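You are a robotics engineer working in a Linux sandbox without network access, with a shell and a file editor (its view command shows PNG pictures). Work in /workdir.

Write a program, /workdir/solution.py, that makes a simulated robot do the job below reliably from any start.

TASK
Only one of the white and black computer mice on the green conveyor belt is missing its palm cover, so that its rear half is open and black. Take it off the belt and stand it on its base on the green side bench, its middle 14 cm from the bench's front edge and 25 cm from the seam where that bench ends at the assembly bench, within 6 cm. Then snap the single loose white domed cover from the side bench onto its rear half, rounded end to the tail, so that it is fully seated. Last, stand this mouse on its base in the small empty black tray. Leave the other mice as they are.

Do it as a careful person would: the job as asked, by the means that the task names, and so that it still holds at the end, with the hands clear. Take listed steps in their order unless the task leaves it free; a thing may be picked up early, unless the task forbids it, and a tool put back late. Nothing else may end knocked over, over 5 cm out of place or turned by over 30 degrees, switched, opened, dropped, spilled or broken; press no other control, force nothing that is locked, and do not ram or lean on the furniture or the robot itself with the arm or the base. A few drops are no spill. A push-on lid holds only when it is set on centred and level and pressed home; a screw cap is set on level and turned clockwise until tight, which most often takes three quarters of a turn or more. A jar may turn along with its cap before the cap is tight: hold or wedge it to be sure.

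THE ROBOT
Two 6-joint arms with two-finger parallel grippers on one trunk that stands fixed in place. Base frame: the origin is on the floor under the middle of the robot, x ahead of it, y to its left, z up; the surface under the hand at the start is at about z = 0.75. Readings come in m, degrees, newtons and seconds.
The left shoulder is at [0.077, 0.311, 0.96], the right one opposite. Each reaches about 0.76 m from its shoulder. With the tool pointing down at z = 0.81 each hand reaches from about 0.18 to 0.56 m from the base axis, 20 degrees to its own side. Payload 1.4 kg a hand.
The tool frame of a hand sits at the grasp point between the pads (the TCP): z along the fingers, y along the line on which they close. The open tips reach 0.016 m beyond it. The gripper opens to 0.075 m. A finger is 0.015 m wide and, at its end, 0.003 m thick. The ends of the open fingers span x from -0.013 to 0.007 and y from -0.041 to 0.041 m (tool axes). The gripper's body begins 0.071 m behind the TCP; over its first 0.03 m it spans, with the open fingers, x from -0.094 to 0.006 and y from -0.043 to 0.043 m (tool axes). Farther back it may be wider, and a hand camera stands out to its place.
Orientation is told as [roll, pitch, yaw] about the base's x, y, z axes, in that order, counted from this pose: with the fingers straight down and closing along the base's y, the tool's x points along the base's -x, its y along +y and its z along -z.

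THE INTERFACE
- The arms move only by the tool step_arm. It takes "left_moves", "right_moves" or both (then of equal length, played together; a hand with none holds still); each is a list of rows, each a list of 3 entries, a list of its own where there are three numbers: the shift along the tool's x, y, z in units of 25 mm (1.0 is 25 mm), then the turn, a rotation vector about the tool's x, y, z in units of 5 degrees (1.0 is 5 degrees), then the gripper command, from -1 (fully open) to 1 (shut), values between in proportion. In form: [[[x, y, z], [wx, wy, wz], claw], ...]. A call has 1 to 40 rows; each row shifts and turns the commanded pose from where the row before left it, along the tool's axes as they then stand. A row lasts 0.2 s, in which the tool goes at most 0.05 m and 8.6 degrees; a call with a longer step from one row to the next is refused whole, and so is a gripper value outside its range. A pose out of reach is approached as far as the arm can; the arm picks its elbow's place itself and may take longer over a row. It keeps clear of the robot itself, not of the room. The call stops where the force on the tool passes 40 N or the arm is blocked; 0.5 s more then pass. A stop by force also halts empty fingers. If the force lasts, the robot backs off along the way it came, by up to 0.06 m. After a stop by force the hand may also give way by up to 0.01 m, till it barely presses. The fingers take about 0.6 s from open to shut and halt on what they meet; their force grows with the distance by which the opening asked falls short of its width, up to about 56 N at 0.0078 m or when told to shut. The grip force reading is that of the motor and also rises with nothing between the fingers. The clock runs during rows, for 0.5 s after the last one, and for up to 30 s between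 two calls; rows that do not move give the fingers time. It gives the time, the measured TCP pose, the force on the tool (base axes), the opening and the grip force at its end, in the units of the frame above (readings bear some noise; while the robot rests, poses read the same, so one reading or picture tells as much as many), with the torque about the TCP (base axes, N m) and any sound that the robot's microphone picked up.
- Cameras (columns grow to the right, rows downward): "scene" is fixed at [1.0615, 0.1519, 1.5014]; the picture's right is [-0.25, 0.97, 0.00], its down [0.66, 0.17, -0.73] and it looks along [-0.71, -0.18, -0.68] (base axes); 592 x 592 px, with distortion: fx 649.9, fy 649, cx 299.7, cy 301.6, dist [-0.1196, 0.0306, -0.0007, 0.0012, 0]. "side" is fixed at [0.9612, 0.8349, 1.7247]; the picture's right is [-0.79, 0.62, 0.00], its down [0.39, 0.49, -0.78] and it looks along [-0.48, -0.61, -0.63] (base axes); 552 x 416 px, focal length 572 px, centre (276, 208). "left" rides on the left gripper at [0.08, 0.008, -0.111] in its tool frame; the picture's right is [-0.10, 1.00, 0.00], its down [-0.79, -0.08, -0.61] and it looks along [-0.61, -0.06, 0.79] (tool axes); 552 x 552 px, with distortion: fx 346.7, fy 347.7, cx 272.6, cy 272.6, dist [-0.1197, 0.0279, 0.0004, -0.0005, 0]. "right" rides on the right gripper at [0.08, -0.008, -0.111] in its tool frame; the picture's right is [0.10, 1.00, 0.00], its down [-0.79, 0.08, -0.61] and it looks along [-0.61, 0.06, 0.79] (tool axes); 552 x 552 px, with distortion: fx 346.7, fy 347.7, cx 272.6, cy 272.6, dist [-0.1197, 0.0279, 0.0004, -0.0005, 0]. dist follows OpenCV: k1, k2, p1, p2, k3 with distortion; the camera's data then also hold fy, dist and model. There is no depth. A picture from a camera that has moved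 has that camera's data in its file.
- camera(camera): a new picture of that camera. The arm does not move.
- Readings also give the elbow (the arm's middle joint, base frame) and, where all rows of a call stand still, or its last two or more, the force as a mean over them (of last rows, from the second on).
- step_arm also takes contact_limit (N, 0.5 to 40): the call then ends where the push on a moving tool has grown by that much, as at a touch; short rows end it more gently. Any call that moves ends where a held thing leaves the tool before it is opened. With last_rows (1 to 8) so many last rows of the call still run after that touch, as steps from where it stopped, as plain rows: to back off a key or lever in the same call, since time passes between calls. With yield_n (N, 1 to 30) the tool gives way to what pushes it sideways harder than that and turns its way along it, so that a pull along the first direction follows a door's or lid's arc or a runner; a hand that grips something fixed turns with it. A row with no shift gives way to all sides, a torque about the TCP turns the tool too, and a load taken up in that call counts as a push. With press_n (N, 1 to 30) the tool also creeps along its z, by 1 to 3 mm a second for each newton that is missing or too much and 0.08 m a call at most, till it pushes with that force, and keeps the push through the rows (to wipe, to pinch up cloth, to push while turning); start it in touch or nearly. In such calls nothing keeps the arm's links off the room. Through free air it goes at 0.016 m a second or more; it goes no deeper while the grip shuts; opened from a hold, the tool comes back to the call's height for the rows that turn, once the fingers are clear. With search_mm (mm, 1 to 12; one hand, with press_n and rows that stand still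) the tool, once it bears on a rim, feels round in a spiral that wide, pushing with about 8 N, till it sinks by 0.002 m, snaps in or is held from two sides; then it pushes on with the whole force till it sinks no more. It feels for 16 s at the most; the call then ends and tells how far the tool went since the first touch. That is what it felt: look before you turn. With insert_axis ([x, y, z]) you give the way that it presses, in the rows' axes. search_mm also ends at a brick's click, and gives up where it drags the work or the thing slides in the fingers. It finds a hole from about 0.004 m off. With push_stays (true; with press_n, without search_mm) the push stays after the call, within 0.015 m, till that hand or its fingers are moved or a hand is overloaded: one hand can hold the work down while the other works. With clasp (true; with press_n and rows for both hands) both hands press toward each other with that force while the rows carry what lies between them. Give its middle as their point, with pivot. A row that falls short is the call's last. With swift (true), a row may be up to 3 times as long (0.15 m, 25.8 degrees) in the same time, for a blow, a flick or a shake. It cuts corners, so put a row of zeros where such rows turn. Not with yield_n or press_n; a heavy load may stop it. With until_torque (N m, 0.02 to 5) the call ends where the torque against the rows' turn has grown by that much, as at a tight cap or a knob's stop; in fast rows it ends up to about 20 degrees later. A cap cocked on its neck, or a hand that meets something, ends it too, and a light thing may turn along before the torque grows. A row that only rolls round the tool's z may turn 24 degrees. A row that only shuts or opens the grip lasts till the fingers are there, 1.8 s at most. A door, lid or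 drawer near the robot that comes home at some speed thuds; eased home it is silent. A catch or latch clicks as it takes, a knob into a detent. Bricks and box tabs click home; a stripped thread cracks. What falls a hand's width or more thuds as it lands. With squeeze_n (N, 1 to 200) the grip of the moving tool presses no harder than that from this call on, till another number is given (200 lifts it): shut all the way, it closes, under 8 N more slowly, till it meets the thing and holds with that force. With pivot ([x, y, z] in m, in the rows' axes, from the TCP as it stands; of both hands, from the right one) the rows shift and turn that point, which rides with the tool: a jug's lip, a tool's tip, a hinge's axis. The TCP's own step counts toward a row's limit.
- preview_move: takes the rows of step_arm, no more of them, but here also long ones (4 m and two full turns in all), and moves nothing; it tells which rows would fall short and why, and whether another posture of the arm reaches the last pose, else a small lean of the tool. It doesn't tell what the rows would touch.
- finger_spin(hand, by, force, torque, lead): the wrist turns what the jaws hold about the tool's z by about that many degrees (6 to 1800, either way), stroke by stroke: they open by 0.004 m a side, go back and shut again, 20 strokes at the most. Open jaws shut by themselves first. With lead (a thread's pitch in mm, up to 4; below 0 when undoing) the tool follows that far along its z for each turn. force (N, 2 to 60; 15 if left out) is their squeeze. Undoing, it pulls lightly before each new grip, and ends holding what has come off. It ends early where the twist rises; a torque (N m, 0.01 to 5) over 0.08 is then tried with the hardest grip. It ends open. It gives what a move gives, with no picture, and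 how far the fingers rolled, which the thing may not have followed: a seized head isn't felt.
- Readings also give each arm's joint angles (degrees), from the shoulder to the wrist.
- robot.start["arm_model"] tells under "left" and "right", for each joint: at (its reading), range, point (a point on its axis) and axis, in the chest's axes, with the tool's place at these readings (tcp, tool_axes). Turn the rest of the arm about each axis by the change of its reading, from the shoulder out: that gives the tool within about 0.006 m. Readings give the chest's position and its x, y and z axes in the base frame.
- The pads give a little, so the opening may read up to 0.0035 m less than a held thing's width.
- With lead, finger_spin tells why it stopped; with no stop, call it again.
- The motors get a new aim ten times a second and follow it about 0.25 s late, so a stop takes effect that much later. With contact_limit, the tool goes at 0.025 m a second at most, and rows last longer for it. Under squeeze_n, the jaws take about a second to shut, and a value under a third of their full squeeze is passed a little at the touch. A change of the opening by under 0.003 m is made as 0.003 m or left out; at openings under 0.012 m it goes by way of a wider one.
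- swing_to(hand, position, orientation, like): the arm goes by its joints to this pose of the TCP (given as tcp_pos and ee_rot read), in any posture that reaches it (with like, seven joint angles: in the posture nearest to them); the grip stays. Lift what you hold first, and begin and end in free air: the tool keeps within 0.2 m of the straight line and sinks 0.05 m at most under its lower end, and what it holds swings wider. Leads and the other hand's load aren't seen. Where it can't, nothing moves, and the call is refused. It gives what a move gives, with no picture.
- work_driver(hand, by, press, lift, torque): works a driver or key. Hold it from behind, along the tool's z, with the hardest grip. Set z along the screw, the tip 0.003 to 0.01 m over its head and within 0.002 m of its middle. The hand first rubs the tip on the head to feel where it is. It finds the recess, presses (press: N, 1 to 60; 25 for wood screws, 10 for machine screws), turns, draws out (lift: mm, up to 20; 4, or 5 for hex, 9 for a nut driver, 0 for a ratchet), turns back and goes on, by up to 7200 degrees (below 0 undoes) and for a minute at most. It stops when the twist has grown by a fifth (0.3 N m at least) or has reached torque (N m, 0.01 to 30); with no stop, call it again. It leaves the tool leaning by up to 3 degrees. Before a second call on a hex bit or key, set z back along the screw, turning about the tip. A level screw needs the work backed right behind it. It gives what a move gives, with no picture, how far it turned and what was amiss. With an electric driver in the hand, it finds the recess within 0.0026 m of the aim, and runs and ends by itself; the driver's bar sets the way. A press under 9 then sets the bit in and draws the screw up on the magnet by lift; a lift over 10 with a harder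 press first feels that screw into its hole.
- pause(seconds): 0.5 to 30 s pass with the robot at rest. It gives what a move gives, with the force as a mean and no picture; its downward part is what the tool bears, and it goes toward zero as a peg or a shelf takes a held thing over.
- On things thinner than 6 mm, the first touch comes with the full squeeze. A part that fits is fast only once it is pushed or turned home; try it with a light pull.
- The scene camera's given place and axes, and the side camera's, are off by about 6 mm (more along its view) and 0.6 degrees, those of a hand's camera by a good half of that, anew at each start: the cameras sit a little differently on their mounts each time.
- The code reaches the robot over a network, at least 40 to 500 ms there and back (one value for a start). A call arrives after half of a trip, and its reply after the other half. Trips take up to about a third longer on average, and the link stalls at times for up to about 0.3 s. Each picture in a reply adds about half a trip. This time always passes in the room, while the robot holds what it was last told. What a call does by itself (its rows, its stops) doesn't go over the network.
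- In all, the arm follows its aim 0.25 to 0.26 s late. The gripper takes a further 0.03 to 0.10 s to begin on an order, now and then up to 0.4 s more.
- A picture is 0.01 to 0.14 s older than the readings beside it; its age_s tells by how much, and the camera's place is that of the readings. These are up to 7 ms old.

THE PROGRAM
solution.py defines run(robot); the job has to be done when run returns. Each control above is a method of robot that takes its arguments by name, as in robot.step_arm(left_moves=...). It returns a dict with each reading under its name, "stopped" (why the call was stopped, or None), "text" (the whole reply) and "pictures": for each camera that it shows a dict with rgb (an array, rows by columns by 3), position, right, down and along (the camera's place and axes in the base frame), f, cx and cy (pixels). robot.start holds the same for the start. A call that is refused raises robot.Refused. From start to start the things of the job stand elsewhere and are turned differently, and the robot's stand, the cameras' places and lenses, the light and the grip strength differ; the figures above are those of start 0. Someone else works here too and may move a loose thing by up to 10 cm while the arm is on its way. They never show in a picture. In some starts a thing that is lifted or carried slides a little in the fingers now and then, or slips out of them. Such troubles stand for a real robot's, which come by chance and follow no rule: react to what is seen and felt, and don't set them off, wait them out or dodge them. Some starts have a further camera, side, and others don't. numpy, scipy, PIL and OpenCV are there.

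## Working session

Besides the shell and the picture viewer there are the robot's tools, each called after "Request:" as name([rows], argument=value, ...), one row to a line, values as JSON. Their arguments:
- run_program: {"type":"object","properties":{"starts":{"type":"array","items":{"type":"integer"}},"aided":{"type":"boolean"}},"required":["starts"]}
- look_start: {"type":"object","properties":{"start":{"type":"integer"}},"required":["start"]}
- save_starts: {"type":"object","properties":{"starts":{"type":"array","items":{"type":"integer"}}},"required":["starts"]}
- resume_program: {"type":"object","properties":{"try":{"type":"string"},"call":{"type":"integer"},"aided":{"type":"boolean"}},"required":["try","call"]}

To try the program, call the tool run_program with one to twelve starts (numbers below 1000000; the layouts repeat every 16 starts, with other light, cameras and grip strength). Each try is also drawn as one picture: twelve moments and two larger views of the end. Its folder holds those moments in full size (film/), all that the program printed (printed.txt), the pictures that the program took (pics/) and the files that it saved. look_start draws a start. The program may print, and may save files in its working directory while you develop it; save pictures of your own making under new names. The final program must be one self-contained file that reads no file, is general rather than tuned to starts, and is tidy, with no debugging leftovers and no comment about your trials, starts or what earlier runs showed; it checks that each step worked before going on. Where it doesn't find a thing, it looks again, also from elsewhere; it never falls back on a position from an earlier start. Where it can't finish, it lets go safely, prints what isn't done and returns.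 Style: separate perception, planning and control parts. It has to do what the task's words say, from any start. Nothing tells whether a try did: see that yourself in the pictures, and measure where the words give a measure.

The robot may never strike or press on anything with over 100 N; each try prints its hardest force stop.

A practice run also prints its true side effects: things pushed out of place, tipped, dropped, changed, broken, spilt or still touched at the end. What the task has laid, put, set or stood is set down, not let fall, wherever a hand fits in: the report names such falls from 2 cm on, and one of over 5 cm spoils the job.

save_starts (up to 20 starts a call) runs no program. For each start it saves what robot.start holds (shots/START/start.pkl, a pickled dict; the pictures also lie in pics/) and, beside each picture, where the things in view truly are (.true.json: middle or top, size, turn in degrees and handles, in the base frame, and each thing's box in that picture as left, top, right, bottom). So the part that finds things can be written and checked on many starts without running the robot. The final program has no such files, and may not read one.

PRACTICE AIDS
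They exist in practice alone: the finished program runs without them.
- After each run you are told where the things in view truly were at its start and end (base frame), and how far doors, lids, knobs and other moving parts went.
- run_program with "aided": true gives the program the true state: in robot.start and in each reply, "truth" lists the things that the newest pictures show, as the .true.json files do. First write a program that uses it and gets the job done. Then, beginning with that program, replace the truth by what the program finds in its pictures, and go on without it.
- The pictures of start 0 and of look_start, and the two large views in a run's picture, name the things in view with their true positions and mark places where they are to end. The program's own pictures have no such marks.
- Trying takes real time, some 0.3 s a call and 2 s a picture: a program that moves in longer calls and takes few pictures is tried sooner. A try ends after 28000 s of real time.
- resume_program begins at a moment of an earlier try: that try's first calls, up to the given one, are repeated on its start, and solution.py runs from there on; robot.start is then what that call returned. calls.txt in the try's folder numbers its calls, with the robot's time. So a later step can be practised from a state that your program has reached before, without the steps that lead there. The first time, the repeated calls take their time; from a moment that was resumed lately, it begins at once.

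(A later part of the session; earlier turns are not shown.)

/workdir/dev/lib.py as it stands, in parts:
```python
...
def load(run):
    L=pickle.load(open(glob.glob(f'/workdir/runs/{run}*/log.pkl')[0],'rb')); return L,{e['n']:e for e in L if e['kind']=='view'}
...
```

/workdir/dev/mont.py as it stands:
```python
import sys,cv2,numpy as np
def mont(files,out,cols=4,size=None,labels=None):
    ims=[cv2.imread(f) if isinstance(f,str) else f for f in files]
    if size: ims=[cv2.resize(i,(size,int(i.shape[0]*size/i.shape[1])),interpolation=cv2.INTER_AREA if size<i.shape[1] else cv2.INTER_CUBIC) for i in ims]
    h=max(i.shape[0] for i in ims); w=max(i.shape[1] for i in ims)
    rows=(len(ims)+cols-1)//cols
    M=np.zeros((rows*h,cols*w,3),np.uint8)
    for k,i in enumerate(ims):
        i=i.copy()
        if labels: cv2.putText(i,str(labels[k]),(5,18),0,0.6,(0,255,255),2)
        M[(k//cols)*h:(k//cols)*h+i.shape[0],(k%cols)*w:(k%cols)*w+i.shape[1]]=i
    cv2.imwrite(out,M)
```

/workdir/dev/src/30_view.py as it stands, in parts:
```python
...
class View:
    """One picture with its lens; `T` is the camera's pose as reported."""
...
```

```bash
cd /workdir/dev; cat src/40_kin.py src/41_plan.py src/60_arm.py; cat exp1.py tail.py
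```

```text
# ======================================================================================
# Planning: the arms' kinematics. Joints: swing, shoulder, elbow, wrist pitch, roll, spin
# ======================================================================================

ARM_FOOT = {"left": np.array([0.06, 0.3]), "right": np.array([0.06, -0.3])}
SHOULDER_OUT, SHOULDER_HEIGHT = 0.02, 0.96
UPPER_ARM, FOREARM, WRIST_LINK = 0.264, 0.2522, 0.074
ELBOW_STRAIGHT = 13.76
WRIST_TO_TCP = np.array([0.044, 0.0, 0.1663])
DOWN = np.diag([-1.0, 1.0, -1.0])
JOINT_LOW = np.array([-140, -88, 22, -88, -88, -118])
JOINT_HIGH = np.array([140, 118, 175, 88, 88, 118])


def joints_for(side, T):
    """The joint angles for a tool pose; out of reach, those of the stretched arm."""
    wrist = apply(T, -WRIST_TO_TCP)
    dx, dy = wrist[:2] - ARM_FOOT[side]
    swing = np.degrees(np.arctan2(dy, dx))
    R = turn("z", -swing) @ T[:3, :3] @ DOWN
    pitch, roll, spin = np.arctan2(R[0, 2], R[2, 2]), -np.arcsin(R[1, 2]), np.arctan2(R[1, 0], R[1, 1])
    out = np.hypot(dx, dy) + WRIST_LINK * np.sin(pitch) - SHOULDER_OUT
    up = wrist[2] + WRIST_LINK * np.cos(pitch) - SHOULDER_HEIGHT
    bend = np.arccos(np.clip((out ** 2 + up ** 2 - UPPER_ARM ** 2 - FOREARM ** 2) / (2 * UPPER_ARM * FOREARM), -1, 1))
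    upper = np.arctan2(out, up) - np.arctan2(FOREARM * np.sin(bend), UPPER_ARM + FOREARM * np.cos(bend))
    upper, elbow = np.degrees(upper), np.degrees(bend) + ELBOW_STRAIGHT
    return np.array([swing, upper, elbow, np.degrees(pitch) + 180 - upper - elbow, np.degrees(roll), np.degrees(spin)])


def tool_at(side, q):
    swing, upper, elbow, flex, roll, spin = q
    pitch = upper + elbow + flex - 180
    angles = np.radians([upper, upper + elbow - ELBOW_STRAIGHT, pitch])
    links = np.array([UPPER_ARM, FOREARM, -WRIST_LINK])
    wrist = turn("z", swing) @ [SHOULDER_OUT + links @ np.sin(angles), 0, SHOULDER_HEIGHT + links @ np.cos(angles)]
    R = turn("z", swing) @ turn("YXZ", [pitch, roll, spin]) @ DOWN
    return pose(wrist + [*ARM_FOOT[side], 0] + R @ WRIST_TO_TCP, R)


def joint_room(side, T):
    """How many degrees the joint nearest to its limit has left at this pose; negative if out of reach."""
    q = joints_for(side, T)
    return min((q - JOINT_LOW).min(), (JOINT_HIGH - q).min())


def straight_path(side, A, B, shares):
    """Poses from A to B on a straight line, turning about the vertical the way that the wrist allows."""
    x, y, z, w = Rotation.from_matrix(B[:3, :3] @ A[:3, :3].T).as_quat()
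    change = joints_for(side, B) - joints_for(side, A)
    by_joints = change[0] + change[5]
    twist = by_joints + wrap(2 * np.degrees(np.arctan2(z, w)) - by_joints)
    rest = rotvec(A[:3, :3].T @ turn("z", -twist) @ B[:3, :3])
    return [pose(A[:3, 3] + s * (B[:3, 3] - A[:3, 3]), turn("z", s * twist) @ A[:3, :3] @ from_rotvec(s * rest))
            for s in shares]
def tool_rotation(heading, tilt):
    """Fingers down, leaning towards the heading; the camera is on the side away from it."""
    return turn("z", heading) @ turn("y", -tilt) @ DOWN


def viewpoint(side, mount, place, heading, distance):
    """A tool pose from which the hand's camera sees a place above the fingers, looking roughly along the heading."""
    options = []
    for by in range(-180, 180, 15):
        for tilt in (0, 10, 20, 30):
            R = tool_rotation(heading + by, tilt)
            ray = R @ mount[:3, :3] @ unit([0, -0.2, 1])
            T = pose(place - distance * ray - R @ mount[:3, 3], R)
            if joint_room(side, T) > 5:
                options.append((abs(by) + 1.5 * tilt, T))
    return min(options, key=lambda option: option[0])[1] if options else None


# ======================================================================================
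# Control: one arm with its gripper and camera
# ======================================================================================

JOINT_FRICTION = np.array([0.16, 0.68, 0.3, 0.17, 0.3, 0.24])    # how far each joint trails its aim, in degrees
FULL_GAP = 0.075


class Trouble(Exception):
    """A step did not work."""


class Arm:
    """Poses are in the base frame as this arm reports it; its camera measures things in that same frame."""

    def __init__(self, robot, side):
        self.robot, self.side = robot, side
        self.claw = -1.0
        self.sag = np.zeros(6)
        self.read(robot.start)
        self.aim = self.T
        self.given_mount = inv(self.T) @ View(robot.start["pictures"][side]).T
        self.mount, self.mount_fits = self.given_mount, []

    def read(self, reply):
        side = self.side
        self.T = pose(reply[side + "_tcp_pos"], turn("xyz", reply[side + "_ee_rot"]) @ DOWN)
        self.gap = reply[side + "_finger_gap"]
        self.reply = reply

    def send(self, aims, **options):
        """Plays a list of commanded poses; returns why that was stopped, if it was."""
        for first in range(0, len(aims), 40):
            rows = []
            for aim in aims[first:first + 40]:
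                step = inv(self.aim) @ aim
                rows.append([(step[:3, 3] / 0.025).tolist(), (rotvec(step) / 5).tolist(), self.claw])
                self.aim = aim
            self.read(self.robot.step_arm(**{self.side + "_moves": rows}, **options))
            if self.reply["stopped"] or "out of reach" in self.reply["text"]:
                self.aim = self.T
                return True
        return False

    def aims_for(self, target, speed):
        """Commanded poses that take the tool straight to the target, each joint led by its friction."""
        distance, _ = gap_between(self.T, target)
        sweep = abs(joints_for(self.side, target) - joints_for(self.side, self.T))
        angle = max(gap_between(self.T, target)[1], sweep[0] + sweep[5])
        count = int(np.ceil(max(distance / (0.2 * speed), angle / 5.0))) + 1
        steps = np.minimum(1.0, np.minimum(np.arange(count) + 1, np.arange(count, 0, -1)) / 2)
        path = straight_path(self.side, self.T, target, np.cumsum(steps) / steps.sum())
        q, lead, aims = joints_for(self.side, self.T), np.zeros(6), []
        for T in path:
            before, q = q, joints_for(self.side, T)
            lead = np.clip(lead + (q - before) / 0.08, -1, 1)
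            aims.append(tool_at(self.side, q + self.sag + lead * JOINT_FRICTION))
        return aims + aims[-1:], lead

    def move(self, target, speed=0.12, within=4 * MM):
        """Goes to a pose through free air, and corrects until it is there."""
        if joint_room(self.side, target) < 0:
            raise Trouble("a pose is out of reach")
        for _ in range(6):
            aims, lead = self.aims_for(target, speed)
            if self.send(aims):
                raise Trouble("the %s arm met something" % self.side)
            short = joints_for(self.side, target) - joints_for(self.side, self.T)
            self.sag += 0.3 * np.clip(short * abs(lead), -0.8, 0.8)
            distance, angle = gap_between(self.T, target)
            if distance < within and angle < 0.4 + 300 * within:
                return

    def lower(self, down, depth):
        """Goes down in small steps until the tool no longer follows; tells whether it touched."""
        start = self.T
        for reached in np.arange(4 * MM, depth, 4 * MM):
            self.send(self.aims_for(shifted(start, reached * down), 0.02)[0][-2:])
            if reached - (self.T[:3, 3] - start[:3, 3]) @ down > 5 * MM:
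                return True
        return False

    def grip(self, gap, squeeze=None):
        self.claw = float(np.clip(1 - 2 * gap / FULL_GAP, -1, 1))
        self.send([self.aim] * 6, **({"squeeze_n": squeeze} if squeeze else {}))

    def look(self):
        """A picture of the hand's camera, with the hand itself masked."""
        view = View(self.robot.camera(camera=self.side)["pictures"][self.side])
        tool = view.T @ inv(self.given_mount)
        if self.claw == -1 and len(self.mount_fits) < 5:
            self.calibrate(view)
        view.T, view.tool = tool @ self.mount, tool
        tips, roots = fingers(np.reshape(FINGER_TIP, (-1, 3)), self.gap), fingers(FINGER_ROOT, self.gap)
        for body in [np.r_[tip, root[:3]] for tip, root in zip(tips, roots)] + list(roots) + [np.array(PALM)]:
            view.silhouette(apply(inv(self.mount), body * MM), 3, view.hidden)
        return view

    def calibrate(self, view):
        """Finds how the camera really sits from the open fingertips in its picture."""
        shape = {str(k): Part(tip, "dark", open_end=-1) for k, tip in enumerate(fingers(FINGER_TIP, self.gap))}
        guess = inv(self.given_mount)
        fit = fit_shape(view, shape, guess, (0.3, 0.3, 0.3, 4, 4, 4), (16, 12, 9, 6, 4, 3, 2, 2), 2.0)
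        if fit.good(0.75):
            self.mount_fits.append(np.r_[rotvec(inv(guess) @ fit.T), (inv(guess) @ fit.T)[:3, 3] / MM])
            self.mount = inv(guess @ nudge(np.median(self.mount_fits, 0)))


def tool_on(y, z, flip=False, tilt=0):
    return pose((0, y * MM, z * MM), turn('z', -90 if flip else 90) @ turn('y', -tilt) @ DOWN)
def tr(robot, name):
    t = robot.truth.get(name)
    return t and (t.get('centre', t.get('top')), t.get('yaw'), t.get('tilt'))
def approach(arm, shape, thing, grasp, heights):
    for h in heights:
        tgt = shifted(thing @ grasp, h * MM * thing[:3, 2])
        arm.move(tgt, 0.12 if h > 30 else 0.04, 4 * MM if h > 60 else 1 * MM)
        v = arm.look(); new = locate(v, shape, thing, 0.05 if h > 60 else 0.02, support=0.5)
        print(arm.robot.n, 'h', h, 'err', six(inv(tgt) @ arm.T), 'thing moved', None if new is None else six(inv(thing) @ new), 'sag', arm.sag)
        if new is not None: thing = new
    return thing
def run(robot):
    R = Arm(robot, 'right'); R.move(pose((.28, -.45, .93), tool_rotation(-20, 0)), within=.02)
    robot.truth.update({t['name']: t for t in robot.start['truth']})
    L = Arm(robot, 'left'); sv = View(robot.start['pictures']['scene'])
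    mouse = search(sv, sv.T, OPEN_MOUSE, (.6, .2), .25, .75, range(0, 360, 15))[0][1]
    cover = search(sv, sv.T, COVER, (.34, 0), .15, .75, range(0, 360, 30))[0][1]
    mouse = sv.T @ fit_shape(sv, OPEN_MOUSE, inv(sv.T) @ mouse, (.01, .01, 15, 10, 10, .01), (4, 3, 2, 2), 1.5).T
    cover = sv.T @ fit_shape(sv, COVER, inv(sv.T) @ cover, (.01, .01, 15, 10, 10, .01), (4, 3, 2, 2), 1.5).T
    goal = cover[:2, 3] + [0, .16]
    options = [(t, f, tool_on(20, 20, f, t)) for t in range(0, 55, 5) for f in (False, True)]
    tilt, flip, grasp = next(o for o in options if joint_room('left', mouse @ o[2]) > 10)
    print('mouse', six(mouse), 'tilt', tilt, flip)
    L.move(viewpoint('left', L.mount, mouse[:3, 3], yaw_of(mouse @ grasp) + 180, .25), within=.01); mouse = locate(L.look(), OPEN_MOUSE, mouse, .12); print(six(mouse))
    tilt, flip, grasp = next(o for o in options if joint_room('left', mouse @ o[2]) > 12 and joint_room('left', shifted(mouse @ o[2], .05 * UP)) > 8); print(tilt, flip)
    mouse = approach(L, OPEN_MOUSE, mouse, grasp, (50, 15, 0))
    print('mount', np.array(L.mount_fits))
    sag = L.sag.copy(); L.grip(0, 15); print('gap', L.gap, L.reply['left_grip_force'])
    m = locate(L.look(), OPEN_MOUSE, mouse, .02); print('shut: moved', six(inv(mouse) @ m), tr(robot, 'loose-covered mouse')); held = inv(L.T) @ m
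    L.move(shifted(L.T, .025 * UP), .05)
    m = locate(L.look(), OPEN_MOUSE, L.T @ held, .02); print('lift: moved', six(inv(L.T @ held) @ m), tr(robot, 'loose-covered mouse')); held = inv(L.T) @ m
    place = flat_pose(*goal, .775, 90 if flip else -90); place[:3, :3] = turn('z', yaw_of(place) - yaw_of(m)) @ m[:3, :3]
    L.move(place @ inv(held), .1)
    L.look(); print('over goal', six(L.T @ held), tr(robot, 'loose-covered mouse'), L.reply['left_wrist_force'])
    print('sag', sag, L.sag); s = L.lower(-UP, .06)
    L.look(); print('down', s, six(L.T @ held), tr(robot, 'loose-covered mouse'), L.reply['left_wrist_force'])
    L.sag = sag; L.send([L.T]); L.grip(1); mouse = locate(L.look(), OPEN_MOUSE, L.T @ held, .02); print('open', six(mouse), tr(robot, 'loose-covered mouse'))
    L.move(shifted(L.T, .06 * UP), .05); mouse = locate(L.look(), OPEN_MOUSE, mouse, .02); print('up', six(mouse), tr(robot, 'loose-covered mouse'), L.sag)
    cg = inv(SEAT) @ tool_on(24, 34)
    L.move(viewpoint('left', L.mount, cover[:3, 3], yaw_of(cover @ cg) + 180, .22)); cover = locate(L.look(), COVER, cover, .12, 30); print(six(cover))
    cover = approach(L, COVER, cover, cg, (40, 12, 0))
    L.grip(0, 10); print('gap', L.gap, L.reply['left_grip_force'])
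    c = locate(L.look(), COVER, cover, .02, support=.4); print('shut: moved', six(inv(cover) @ c), tr(robot, 'white palm cover')); held = inv(L.T) @ c
    L.move(shifted(L.T, .05 * UP), .05)
    c = locate(L.look(), COVER, L.T @ held, .02, support=.4); print('lift: moved', six(inv(L.T @ held) @ c), tr(robot, 'white palm cover')); held = inv(L.T) @ c
    for h in (45, 25, 12, 6, 3):
        L.move(mouse @ pose((0, .002, h * MM)) @ SEAT @ inv(held), .1 if h > 40 else .03, 1 * MM)
        v = L.look(); c = locate(v, COVER, L.T @ held, .01, support=.4)
        if c is not None: held = inv(L.T) @ c
        v.silhouette(apply(inv(v.T) @ L.T @ held, COVER['cover'].points), 3, v.hidden)
        m = locate(v, OPEN_MOUSE, mouse, .02, support=.4)
        if m is not None: mouse = m
        print(robot.n, h, c is not None, m is not None, 'cover in seat', six(inv(mouse @ SEAT) @ L.T @ held), 'held', six(held), tr(robot, 'white palm cover'), tr(robot, 'loose-covered mouse'), L.reply['left_wrist_force'])
    def rel():
        a, b = robot.truth['loose-covered mouse'], robot.truth['white palm cover']
        return (turn('z', -a['yaw']) @ (np.array(b['centre']) - a['centre']) / MM).round(1), b['foot_top_z'], b['yaw'] - a['yaw'], b['tilt'], a['tilt']
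    def press(T0, pt, F, down):
        K = np.array([1.4, 1.4, 1.4, .7, .17, .17]); q = joints_for('left', T0)
        J = np.array([((tool_at('left', q + .01 * e) @ pt)[:3, 3] - (T0 @ pt)[:3, 3]) / np.radians(.01) for e in np.eye(6)])
        aim = tool_at('left', q + L.sag + J @ (F * down) / K)
        L.send(straight_path('left', L.aim, aim, [*np.arange(1, 9) / 8, 1, 1]))
    T0 = mouse @ pose((0, .002, 0)) @ SEAT @ inv(held)
    press(T0, held, 2.5, -mouse[:3, 2]); L.look(); print('set', rel())
    L.send([L.T]); L.grip(1); L.look(); print('released', rel())
    L.move(shifted(L.T, .04 * UP), .05); mouse = locate(L.look(), WHOLE_MOUSE, mouse); print('up', rel())
    L.grip(0, 30)
    y = {.29: 38, .34: 43, .39: 40}[robot.truth['side bench']['top'][0]]; top = np.interp(y, [22, 33, 47], [39.2, 37.6, 31.8]) + 2
    for F in (12, 22, 32, 40, 47):
        for h in (8, 3):
            L.move(mouse @ tool_on(y, top + 16 + h), .04, 1 * MM)
            m = locate(L.look(), WHOLE_MOUSE, mouse, support=.4)
            if m is not None: mouse = m
        T0 = mouse @ tool_on(y, top + 16); press(T0, pose((0, 0, .016)), F, -mouse[:3, 2]); L.look()
        print(robot.n, 'y', y, 'F', F, L.reply['left_mean force'], 'tool', six(inv(T0) @ L.T), rel())
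        L.send(straight_path('left', L.aim, shifted(L.T, .012 * UP), np.arange(1, 9) / 8)); L.look(); print('     after', rel())
    L.move(shifted(L.T, .03 * UP), .05); L.grip(1); L.look()


# ---------------- development only ----------------
import pickle, os
np.set_printoptions(precision=2, suppress=True, linewidth=200)
LOG = []
class Spy:
    def __init__(self, robot):
        self._r = robot; self.start = robot.start; self.Refused = robot.Refused; self.n = 0; self.truth = {}
    def __getattr__(self, name):
        f = getattr(self._r, name)
        def g(**kw):
            r = f(**kw); self.n += 1
            for t in r.get('truth') or []: self.truth[t['name']] = t
            e = {k: v for k, v in r.items() if k not in ('pictures', 'truth')}
            extra = [l[:220] for l in r.get('text', '').split('\n') if l and not l.startswith(('left_', 'right_', 'chest', 't:', 'left joints', 'right joints'))]
            if extra and name != 'camera': print('   !', self.n, name, extra)
            LOG.append(dict(kind='call', n=self.n, name=name, kw=kw, reply=e, truth=r.get('truth')))
            return r
        return g
_look = Arm.look
def look(self):
    v = _look(self)
    v.n = self.robot.n
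    LOG.append(dict(kind='view', n=v.n, side=self.side, rgb=cv2.imencode('.png', v.rgb.astype(np.uint8))[1], T=v.T, tool=v.tool, focal=v.focal, centre=v.centre, dist=v.dist,
                    hidden=np.packbits(v.hidden), gap=self.gap, mount=self.mount))
    return v
Arm.look = look
_fit = fit_shape
def fit_shape(view, shape, T0, *a, **k):
    f = _fit(view, shape, T0, *a, **k)
    name = [n for n, s in globals().items() if s is shape and n.isupper()]
    if name and hasattr(view, 'n'): LOG.append(dict(kind='fit', n=view.n, shape=name[0], T0=T0, T=f.T, support=f.support, count=f.count))
    return f
def six(T): return np.r_[T[:3, 3] / MM, rotvec(T)].round(1)
_run = run
def run(robot):
    import contextlib, traceback
    with open('out.txt', 'w') as f, contextlib.redirect_stdout(f):
        try: _run(Spy(robot))
        except Exception: traceback.print_exc(file=f)
    pickle.dump(LOG, open('log.pkl', 'wb'))
```

```bash
cd /workdir; ls; ls runs* 2>/dev/null | head -30; cat dev/lib.py dev/show.py dev/t.py dev/t3.py; cat shots/0/pics/*scene*.true.json | head -c 5000
```

```text
__pycache__
dev
pics
runs
shots
solution.py
start0
002_start0
003_start1
004_start0
005_start1
006_start1
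007_start1
008_start1
008_start2
008_start3
009_start1
010_start1
011_start1
012_start1
012_start4
012_start6
013_start1
013_start4
import glob,pickle,json,sys
for f in sorted(glob.glob('/workdir/dev/src/[0-8]*.py')): exec(compile(open(f).read(),f,'exec'))
from mont import mont
np.set_printoptions(precision=2,suppress=True,linewidth=200)
def draw(view,shape,T,z=3,crop=110,im=None):
    c=view.pixels(apply(T,np.concatenate([p.points[[0,-1]] for p in shape.values()])).mean(0)*0+apply(T,[0,0,.015]))
    o=np.clip(c.astype(int)-crop,0,view.size-2*crop)
    if im is None:
        im=(255*(view.rgb[o[1]:o[1]+2*crop,o[0]:o[0]+2*crop,::-1]/255)**.7).astype(np.uint8); im=cv2.resize(im,None,fx=z,fy=z,interpolation=cv2.INTER_CUBIC)
    for r in find_edges(view,shape,T,3):
        for p,s in zip((view.pixels(apply(T,r['points']))-o+.5)*z-.5,r['strength']): cv2.circle(im,(int(round(p[0])),int(round(p[1]))),1,(0,0,255) if s>0 else (255,0,255),-1)
    return im
def truth(s):
    out={}
    for f in glob.glob(f'/workdir/shots/{s}/pics/*.true.json'):
        for t in json.load(open(f))['things']: out.setdefault(t['name'],t)
    return out
def tool(r,h='left'): return pose(r[h+'_tcp_pos'],turn('xyz',r[h+'_ee_rot'])@DOWN)
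def six(T): return np.r_[T[:3, 3] / MM, rotvec(T)].round(1)
def jac(side,q):
    T=tool_at(side,q); J=[]
    for e in np.eye(6):
        U=tool_at(side,q+.01*e); J.append(np.r_[(U[:3,3]-T[:3,3]),np.radians(rotvec(U@inv(T)))]/np.radians(.01))
    return np.array(J).T
def toview(e):
    v=View(dict(rgb=cv2.imdecode(e['rgb'],1),right=e['T'][:3,0],down=e['T'][:3,1],along=e['T'][:3,2],position=e['T'][:3,3],f=e['focal'][0],fy=e['focal'][1],cx=e['centre'][0],cy=e['centre'][1],dist=e['dist']))
    v.hidden=np.unpackbits(e['hidden'])[:v.hidden.size].reshape(v.hidden.shape); v.tool=e['tool']; v.n=e['n']; v.gap=e['gap']; v.mount=e['mount']; return v
def load(run):
    L=pickle.load(open(glob.glob(f'/workdir/runs/{run}*/log.pkl')[0],'rb')); return L,{e['n']:e for e in L if e['kind']=='view'}
def overlay(L,V,n,crop=None,z=1,marks=True):
    v=toview(V[n]); im=(255*(v.rgb[...,::-1]/255)**.75).astype(np.uint8).copy()
    x0,y0,x1,y1=crop or (0,0,*v.size); im=cv2.resize(im[y0:y1,x0:x1],None,fx=z,fy=z,interpolation=cv2.INTER_CUBIC)
    if marks:
        cs,_=cv2.findContours(cv2.resize(v.hidden[y0:y1,x0:x1],None,fx=z,fy=z),cv2.RETR_LIST,cv2.CHAIN_APPROX_SIMPLE); cv2.drawContours(im,cs,-1,(255,0,0),1)
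        F=[e for e in L if e['kind']=='fit' and e['n']==n]; y=36
        for sh in sorted({e['shape'] for e in F}):
            f=max([e for e in F if e['shape']==sh],key=lambda e:e['support']*min(e['count'],60))
            for r in find_edges(v,globals()[sh],f['T'],2):
                for p in (v.pixels(apply(f['T'],r['points']))-[x0,y0]+.5)*z-.5: cv2.circle(im,(int(round(p[0])),int(round(p[1]))),1,(0,0,255) if 'MOUSE' in sh else (255,0,255),-1)
            cv2.putText(im,'%s %.2f %d'%(sh,f['support'],f['count']),(5,y),0,.5,(0,255,255),1); y+=16
    return im
from lib import *
run=sys.argv[1]; L,V=load(run); ns=[int(a) for a in sys.argv[2].split(',')] if len(sys.argv)>2 and sys.argv[2]!='all' else list(V)
opt=eval('dict(%s)'%(sys.argv[3] if len(sys.argv)>3 else '')); cols=opt.pop('cols',3); size=opt.pop('size',None)
ns=[max(k for k in V if k<=n) for n in ns]
mont([overlay(L,V,n,**opt) for n in ns],'m1.png',cols,size,ns)
from lib import *
for s in range(16):
    S=pickle.load(open(f'../shots/{s}/start.pkl','rb')); v=View(S['pictures']['scene']); T=truth(s); out=[]; t0=time.time()
    for name,shape,yaws,key in (('open',OPEN_MOUSE,range(0,360,15),'loose-covered mouse'),('whole',WHOLE_MOUSE,range(0,360,15),None),('cover',COVER,range(0,360,30),'white palm cover'),('tray',TRAY,range(0,180,15),'black tray')):
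        H=search(v,v.T,shape,(.45,0.05),.62,.75,yaws)
        o=name+' '+str([round(h[0],2) for h in H[:4]])
        if key and H:
            f=fit_shape(v,shape,inv(v.T)@H[0][1],(.01,.01,15,10,10,.01),(4,3,2,2),1.5); W=v.T@f.T; c=T[key].get('centre',T[key].get('top'))
            o+=' e%s %d s%.2f'%(np.round((W[:2,3]-c[:2])*1000).astype(int),wrap((yaw_of(W)-T[key]['yaw'])*2)/2 if name=='tray' else wrap(yaw_of(W)-T[key]['yaw']),f.support)
        out.append(o)
    print(s,' | '.join(out),round(time.time()-t0,1))
from lib import *
ims=[];lab=[]
for s in range(16):
    S=pickle.load(open(f'../shots/{s}/start.pkl','rb')); t=truth(s)['black tray']; g=flat_pose(*t['top'][:2],.75,t['yaw'])
    for cam in ('right','scene'):
        v=View(S['pictures'][cam]); Q=apply(inv(v.T)@g,[0,0,.01]); u=v.pixels(Q)
        if cam=='right' and (Q[2]<0 or (u<60).any() or (u>490).any()): continue
        if cam=='scene' and s not in (0,8,10,15): continue
        T=locate(v,TRAY,g,.03,support=0); f=fit_shape(v,TRAY,inv(v.T)@T,(4,4,4,5,5,5)); c=int(.13*v.focal[0]/Q[2])
        ims.append(cv2.resize(draw(v,TRAY,f.T,z=2,crop=min(c,250)),(375,375),interpolation=cv2.INTER_AREA)); lab.append('%d %.2f'%(s,f.support))
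mont(ims[:12],'m1.png',4,None,lab)
{"time_s": 0.0, "things": [{"name": "loose-covered mouse", "centre": [0.583, 0.174, 0.772], "size": [0.066, 0.126, 0.039], "yaw": 64.0, "tilt": 0, "foot_top_z": [0.753, 0.792], "box": [362, 450, 442, 531]}, {"name": "side bench", "top": [0.34, 0.08, 0.75], "size": [0.42, 0.25], "yaw": -90.0, "box": [192, 269, 567, 462]}, {"name": "black tray", "top": [0.318, -0.278, 0.754], "size": [0.126, 0.146], "yaw": 28.0}, {"name": "bag of light guides", "centre": [0.355, 0.5, 0.798], "size": [0.342, 0.349, 0.095], "yaw": -90.0, "tilt": 0, "foot_top_z": [0.75, 0.846], "box": [527, 309, 610, 488]}, {"name": "white palm cover", "centre": [0.34, -0.07, 0.762], "size": [0.066, 0.049, 0.031], "yaw": -90.0, "tilt": 9, "foot_top_z": [0.743, 0.781], "box": [257, 308, 299, 342]}, {"name": "black parts tray", "centre": [0.318, -0.278, 0.76], "size": [0.14, 0.16, 0.02], "yaw": 28.0, "tilt": 0, "foot_top_z": [0.75, 0.77], "box": [114, 259, 214, 331]}, {"name": "frosted light guide", "centre": [0.515, -0.215, 0.757], "size": [0.065, 0.004, 0.023], "yaw": -81.0, "tilt": 99, "foot_top_z": [0.748, 0.766], "box": [129, 377, 173, 397]}, {"name": "left mouse button", "centre": [0.554, 0.639, 0.78], "handles": [[0.539, 0.645, 0.78]], "moves": "turns", "axis": [-0.24, -0.97, 0.0], "pivot": [0.586, 0.65, 0.787], "now": -0.0, "shut_open": [0.0, 1.0]}, {"name": "frosted light guide", "centre": [0.53, -0.238, 0.759], "size": [0.065, 0.004, 0.023], "yaw": 0.0, "tilt": 90, "foot_top_z": [0.75, 0.768], "box": [118, 380, 148, 408]}, {"name": "left mouse button", "centre": [0.558, -0.024, 0.78], "handles": [[0.543, -0.018, 0.78]], "moves": "turns", "axis": [-0.26, -0.97, 0.0], "pivot": [0.591, -0.014, 0.787], "now": -0.0, "shut_open": [0.0, 1.0], "box": [243, 417, 289, 446]}, {"name":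 "frosted light guide", "centre": [0.543, -0.225, 0.752], "size": [0.065, 0.004, 0.023], "yaw": -157.0, "tilt": 90, "foot_top_z": [0.75, 0.754], "box": [126, 389, 144, 423]}, {"name": "frosted light guide", "centre": [0.545, -0.239, 0.758], "size": [0.065, 0.004, 0.023], "yaw": -134.0, "tilt": 119, "foot_top_z": [0.748, 0.769], "box": [111, 387, 136, 416]}, {"name": "yellow thumb button", "centre": [0.568, -0.04, 0.775], "moves": "slides", "axis": [0.26, 0.97, 0.0], "now": -0.0, "shut_open": [0.0, 0.001]}, {"name": "scroll wheel", "centre": [0.555, -0.004, 0.777], "moves": "turns", "axis": [-0.26, -0.97, 0.0], "pivot": [0.555, -0.004, 0.777], "now": -0.0, "shut_open": [0.0, 360.0], "box": [273, 426, 283, 437]}, {"name": "right mouse button", "centre": [0.562, 0.674, 0.78], "handles": [[0.546, 0.676, 0.78]], "moves": "turns", "axis": [-0.24, -0.97, 0.0], "pivot": [0.586, 0.65, 0.787], "now": -0.0, "shut_open": [0.0, 1.0]}, {"name": "frosted light guide", "centre": [0.548, -0.251, 0.76], "size": [0.065, 0.004, 0.023], "yaw": -110.0, "tilt": 121, "foot_top_z": [0.746, 0.775], "box": [96, 387, 132, 411]}]}
```

View /workdir/start0/pics/000_scene.png

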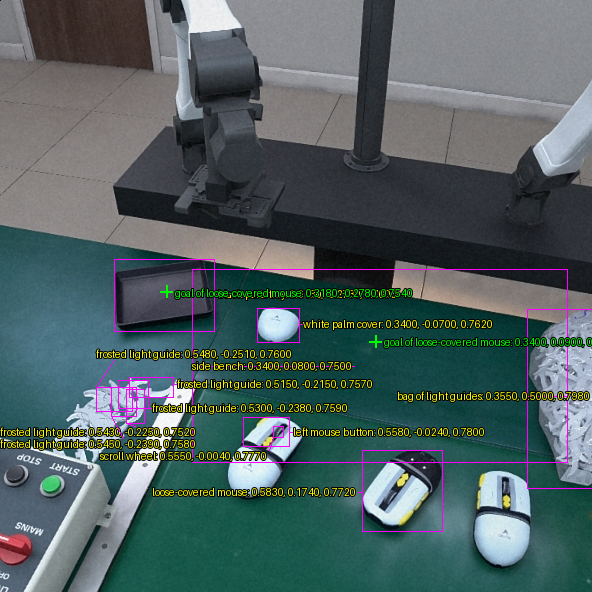

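```bash
cd /workdir/dev; export OMP_NUM_THREADS=1 OPENBLAS_NUM_THREADS=1; cat mont.py; cat > t4.py <<'E'
from lib import *
ims=[];lab=[]
for s in range(16):
    S=pickle.load(open(f'../shots/{s}/start.pkl','rb')); v=View(S['pictures']['scene'])
    ims.append(v.rgb[...,::-1].astype(np.uint8).copy()); lab.append(s)
mont(ims,'m1.png',4,400,lab)
ims=[]
for s in range(16):
    S=pickle.load(open(f'../shots/{s}/start.pkl','rb')); v=View(S['pictures']['right'])
    ims.append(v.rgb[...,::-1].astype(np.uint8).copy())
    print(s, S['left_tcp_pos'],S['right_tcp_pos'], list(S['pictures']), np.round(S['pictures']['scene']['position'],2))
mont(ims,'m2.png',4,400,lab)
E
python t4.py
```

```text
import sys,cv2,numpy as np
def mont(files,out,cols=4,size=None,labels=None):
    ims=[cv2.imread(f) if isinstance(f,str) else f for f in files]
    if size: ims=[cv2.resize(i,(size,int(i.shape[0]*size/i.shape[1])),interpolation=cv2.INTER_AREA if size<i.shape[1] else cv2.INTER_CUBIC) for i in ims]
    h=max(i.shape[0] for i in ims); w=max(i.shape[1] for i in ims)
    rows=(len(ims)+cols-1)//cols
    M=np.zeros((rows*h,cols*w,3),np.uint8)
    for k,i in enumerate(ims):
        i=i.copy()
        if labels: cv2.putText(i,str(labels[k]),(5,18),0,0.6,(0,255,255),2)
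        M[(k//cols)*h:(k//cols)*h+i.shape[0],(k%cols)*w:(k%cols)*w+i.shape[1]]=i
    cv2.imwrite(out,M)
0 [0.3386, 0.5088, 0.9512] [0.3085, -0.1229, 0.9499] ['scene', 'right', 'left', 'side'] [1.06 0.15 1.5 ]
1 [0.2603, 0.4684, 0.9861] [0.3579, -0.1629, 0.9491] ['scene', 'right', 'left', 'side'] [ 1.26 -0.02  1.73]
2 [0.2598, 0.4665, 1.0047] [0.3164, -0.1013, 0.9494] ['scene', 'right', 'left', 'side'] [1.41 0.31 1.58]
3 [0.3491, 0.4945, 0.9499] [0.3262, -0.2221, 0.9491] ['scene', 'right', 'left', 'side'] [ 0.8  -0.31  1.67]
4 [0.3253, 0.5299, 0.9507] [0.3054, -0.1323, 1.0003] ['scene', 'right', 'left', 'side'] [0.58 0.64 1.63]
5 [0.3132, 0.1191, 0.9843] [0.3438, -0.2401, 0.9495] ['scene', 'right', 'left', 'side'] [1.21 0.38 1.73]
6 [0.3152, 0.5356, 0.9506] [0.3141, -0.1117, 0.9487] ['scene', 'right', 'left', 'side'] [ 0.97 -0.06  1.65]
7 [0.2749, 0.4513, 1.0015] [0.3023, -0.1389, 0.9831] ['scene', 'right', 'left', 'side'] [1.39 0.33 1.6 ]
8 [0.2783, 0.445, 0.9831] [0.3595, -0.164, 0.9496] ['scene', 'right', 'left', 'side'] [ 1.16 -0.21  1.45]
9 [0.3214, 0.5332, 0.9493] [0.3171, -0.0994, 0.9484] ['scene', 'right', 'left', 'side'] [1.17 0.1  1.47]
10 [0.2396, 0.4884, 0.9791] [0.3253, -0.0711, 0.9483] ['scene', 'right', 'left', 'side'] [0.88 0.61 1.5 ]
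11 [0.3127, 0.5376, 0.9493] [0.2632, -0.0738, 1.0149] ['scene', 'right', 'left', 'side'] [1.08 0.18 1.93]
12 [0.3452, 0.2797, 0.9814] [0.3233, -0.0885, 0.9485] ['scene', 'right', 'left', 'side'] [1.73 0.17 1.75]
13 [0.2683, 0.4535, 0.9976] [0.3503, -0.1827, 0.9492] ['scene', 'right', 'left', 'side'] [1.22 0.38 1.83]
14 [0.3405, 0.5075, 0.9507] [0.306, -0.1317, 1.0124] ['scene', 'right', 'left', 'side'] [1.21 0.16 1.41]
15 [0.3218, 0.5323, 0.9503] [0.3009, -0.1438, 0.9855] ['scene', 'right', 'left', 'side'] [ 1.12 -0.1   1.47]
```

View /workdir/dev/m1.png

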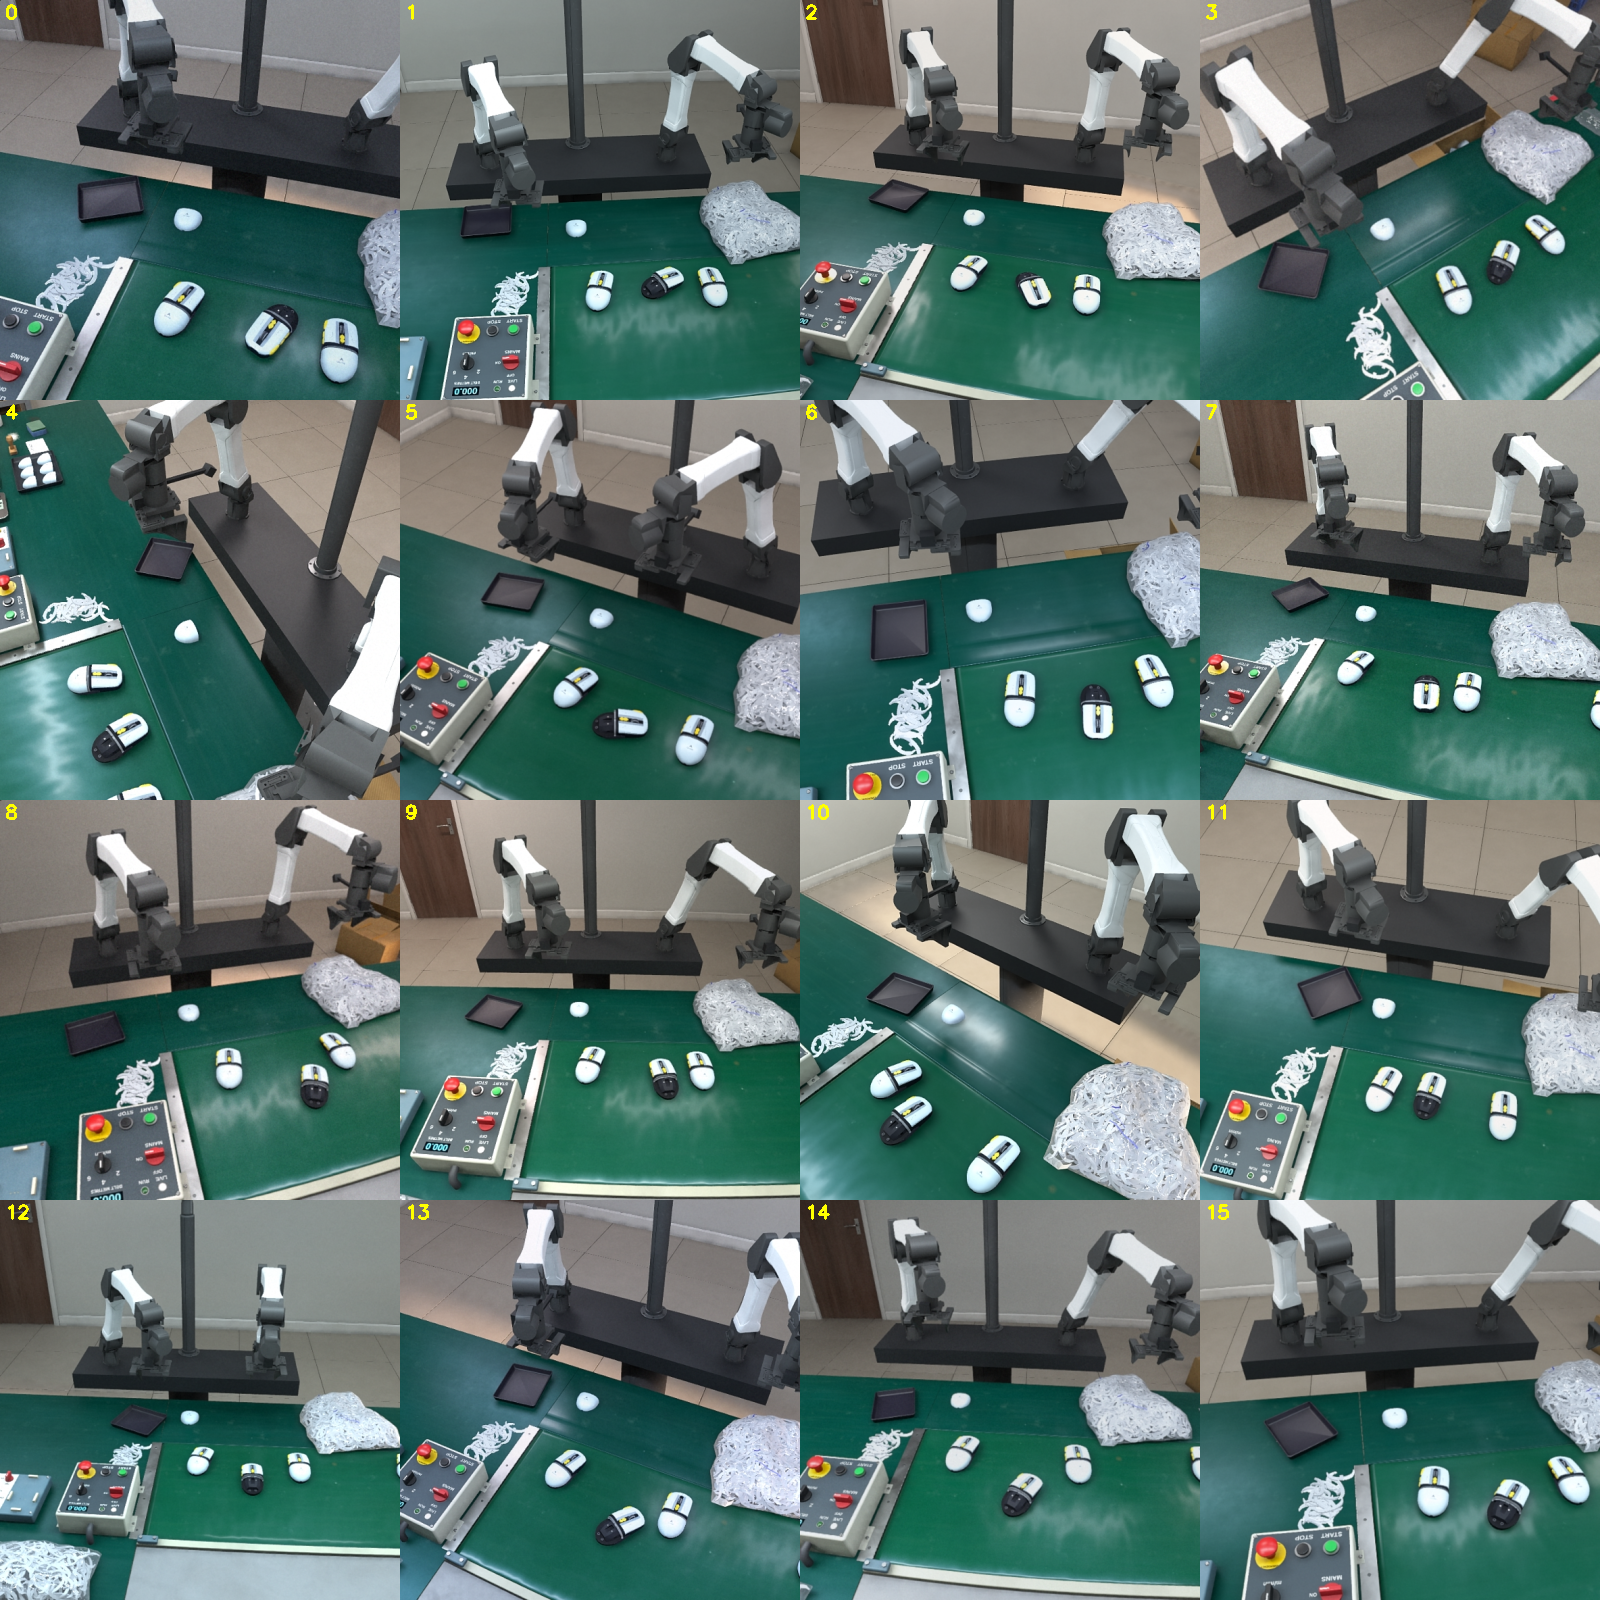

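View /workdir/dev/m2.png

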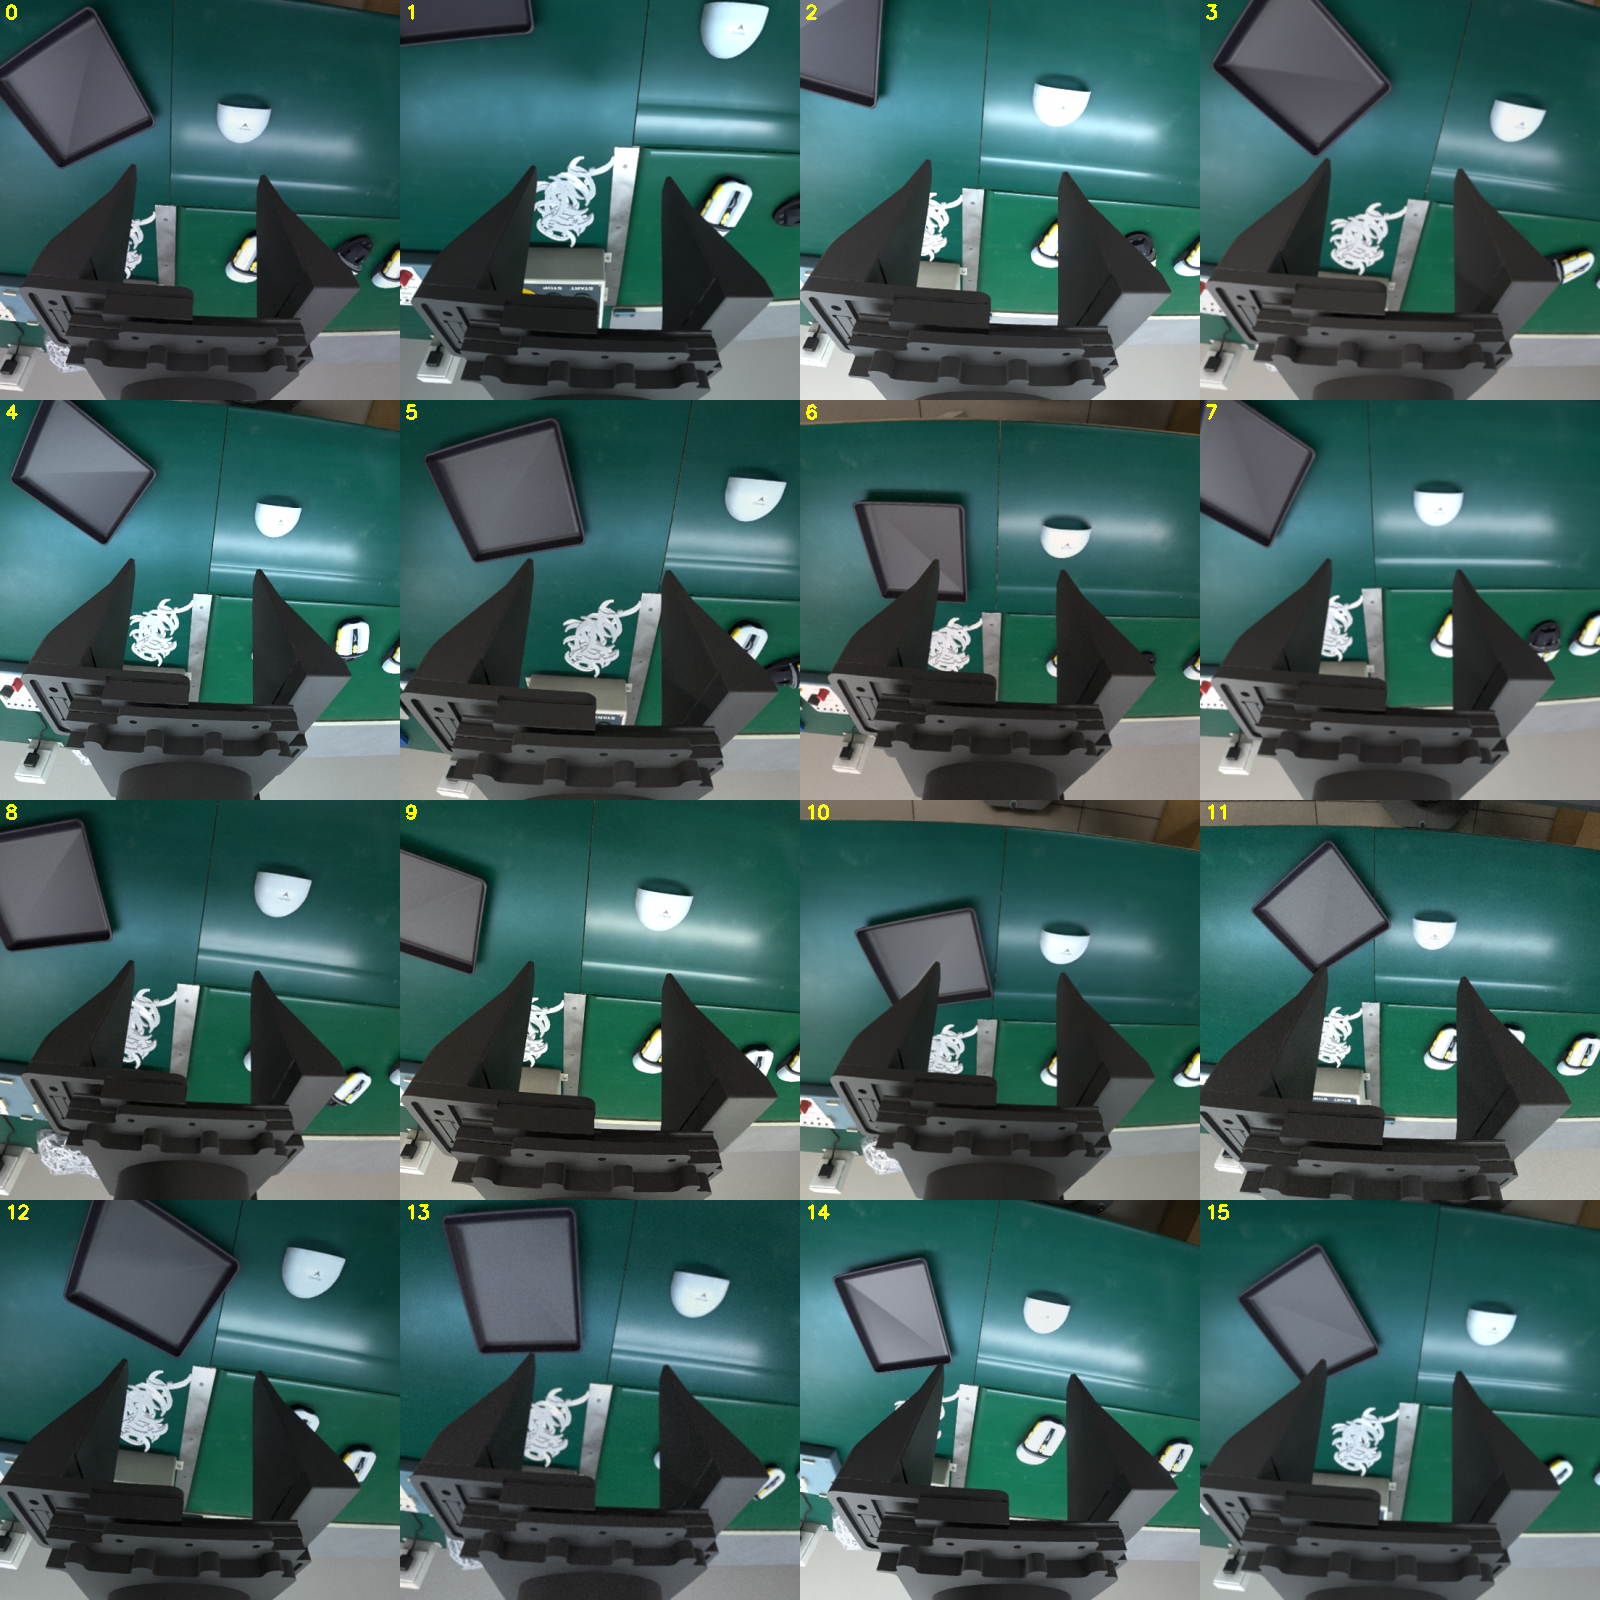

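Request:
save_starts(starts=[16,17,18,19,20,21,22,23,24,25,26,27,28,29,30,31,32,33,34,35])

```text
shots/16: start.pkl, pics/000_scene.true.json, pics/000_right.true.json, pics/000_left.true.json, pics/000_side.true.json
shots/17: start.pkl, pics/000_scene.true.json, pics/000_right.true.json, pics/000_left.true.json, pics/000_side.true.json
shots/18: start.pkl, pics/000_scene.true.json, pics/000_right.true.json, pics/000_left.true.json, pics/000_side.true.json
shots/19: start.pkl, pics/000_scene.true.json, pics/000_right.true.json, pics/000_left.true.json, pics/000_side.true.json
shots/20: start.pkl, pics/000_scene.true.json, pics/000_right.true.json, pics/000_left.true.json, pics/000_side.true.json
shots/21: start.pkl, pics/000_scene.true.json, pics/000_right.true.json, pics/000_left.true.json, pics/000_side.true.json
shots/22: start.pkl, pics/000_scene.true.json, pics/000_right.true.json, pics/000_left.true.json, pics/000_side.true.json
shots/23: start.pkl, pics/000_scene.true.json, pics/000_right.true.json, pics/000_left.true.json, pics/000_side.true.json
shots/24: start.pkl, pics/000_scene.true.json, pics/000_right.true.json, pics/000_left.true.json, pics/000_side.true.json
shots/25: start.pkl, pics/000_scene.true.json, pics/000_right.true.json, pics/000_left.true.json, pics/000_side.true.json
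shots/26: start.pkl, pics/000_scene.true.json, pics/000_right.true.json, pics/000_left.true.json, pics/000_side.true.json
shots/27: start.pkl, pics/000_scene.true.json, pics/000_right.true.json, pics/000_left.true.json, pics/000_side.true.json
shots/28: start.pkl, pics/000_scene.true.json, pics/000_right.true.json, pics/000_left.true.json, pics/000_side.true.json
shots/29: start.pkl, pics/000_scene.true.json, pics/000_right.true.json, pics/000_left.true.json, pics/000_side.true.json
shots/30: start.pkl, pics/000_scene.true.json, pics/000_right.true.json, pics/000_left.true.json, pics/000_side.true.json
shots/31: start.pkl, pics/000_scene.true.json, pics/000_right.true.json, pics/000_left.true.json, pics/000_side.true.json
shots/32: start.pkl, pics/000_scene.true.json, pics/000_right.true.json, pics/000_left.true.json, pics/000_side.true.json
shots/33: start.pkl, pics/000_scene.true.json, pics/000_right.true.json, pics/000_left.true.json, pics/000_side.true.json
shots/34: start.pkl, pics/000_scene.true.json, pics/000_right.true.json, pics/000_left.true.json, pics/000_side.true.json
shots/35: start.pkl, pics/000_scene.true.json, pics/000_right.true.json, pics/000_left.true.json, pics/000_side.true.json
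```

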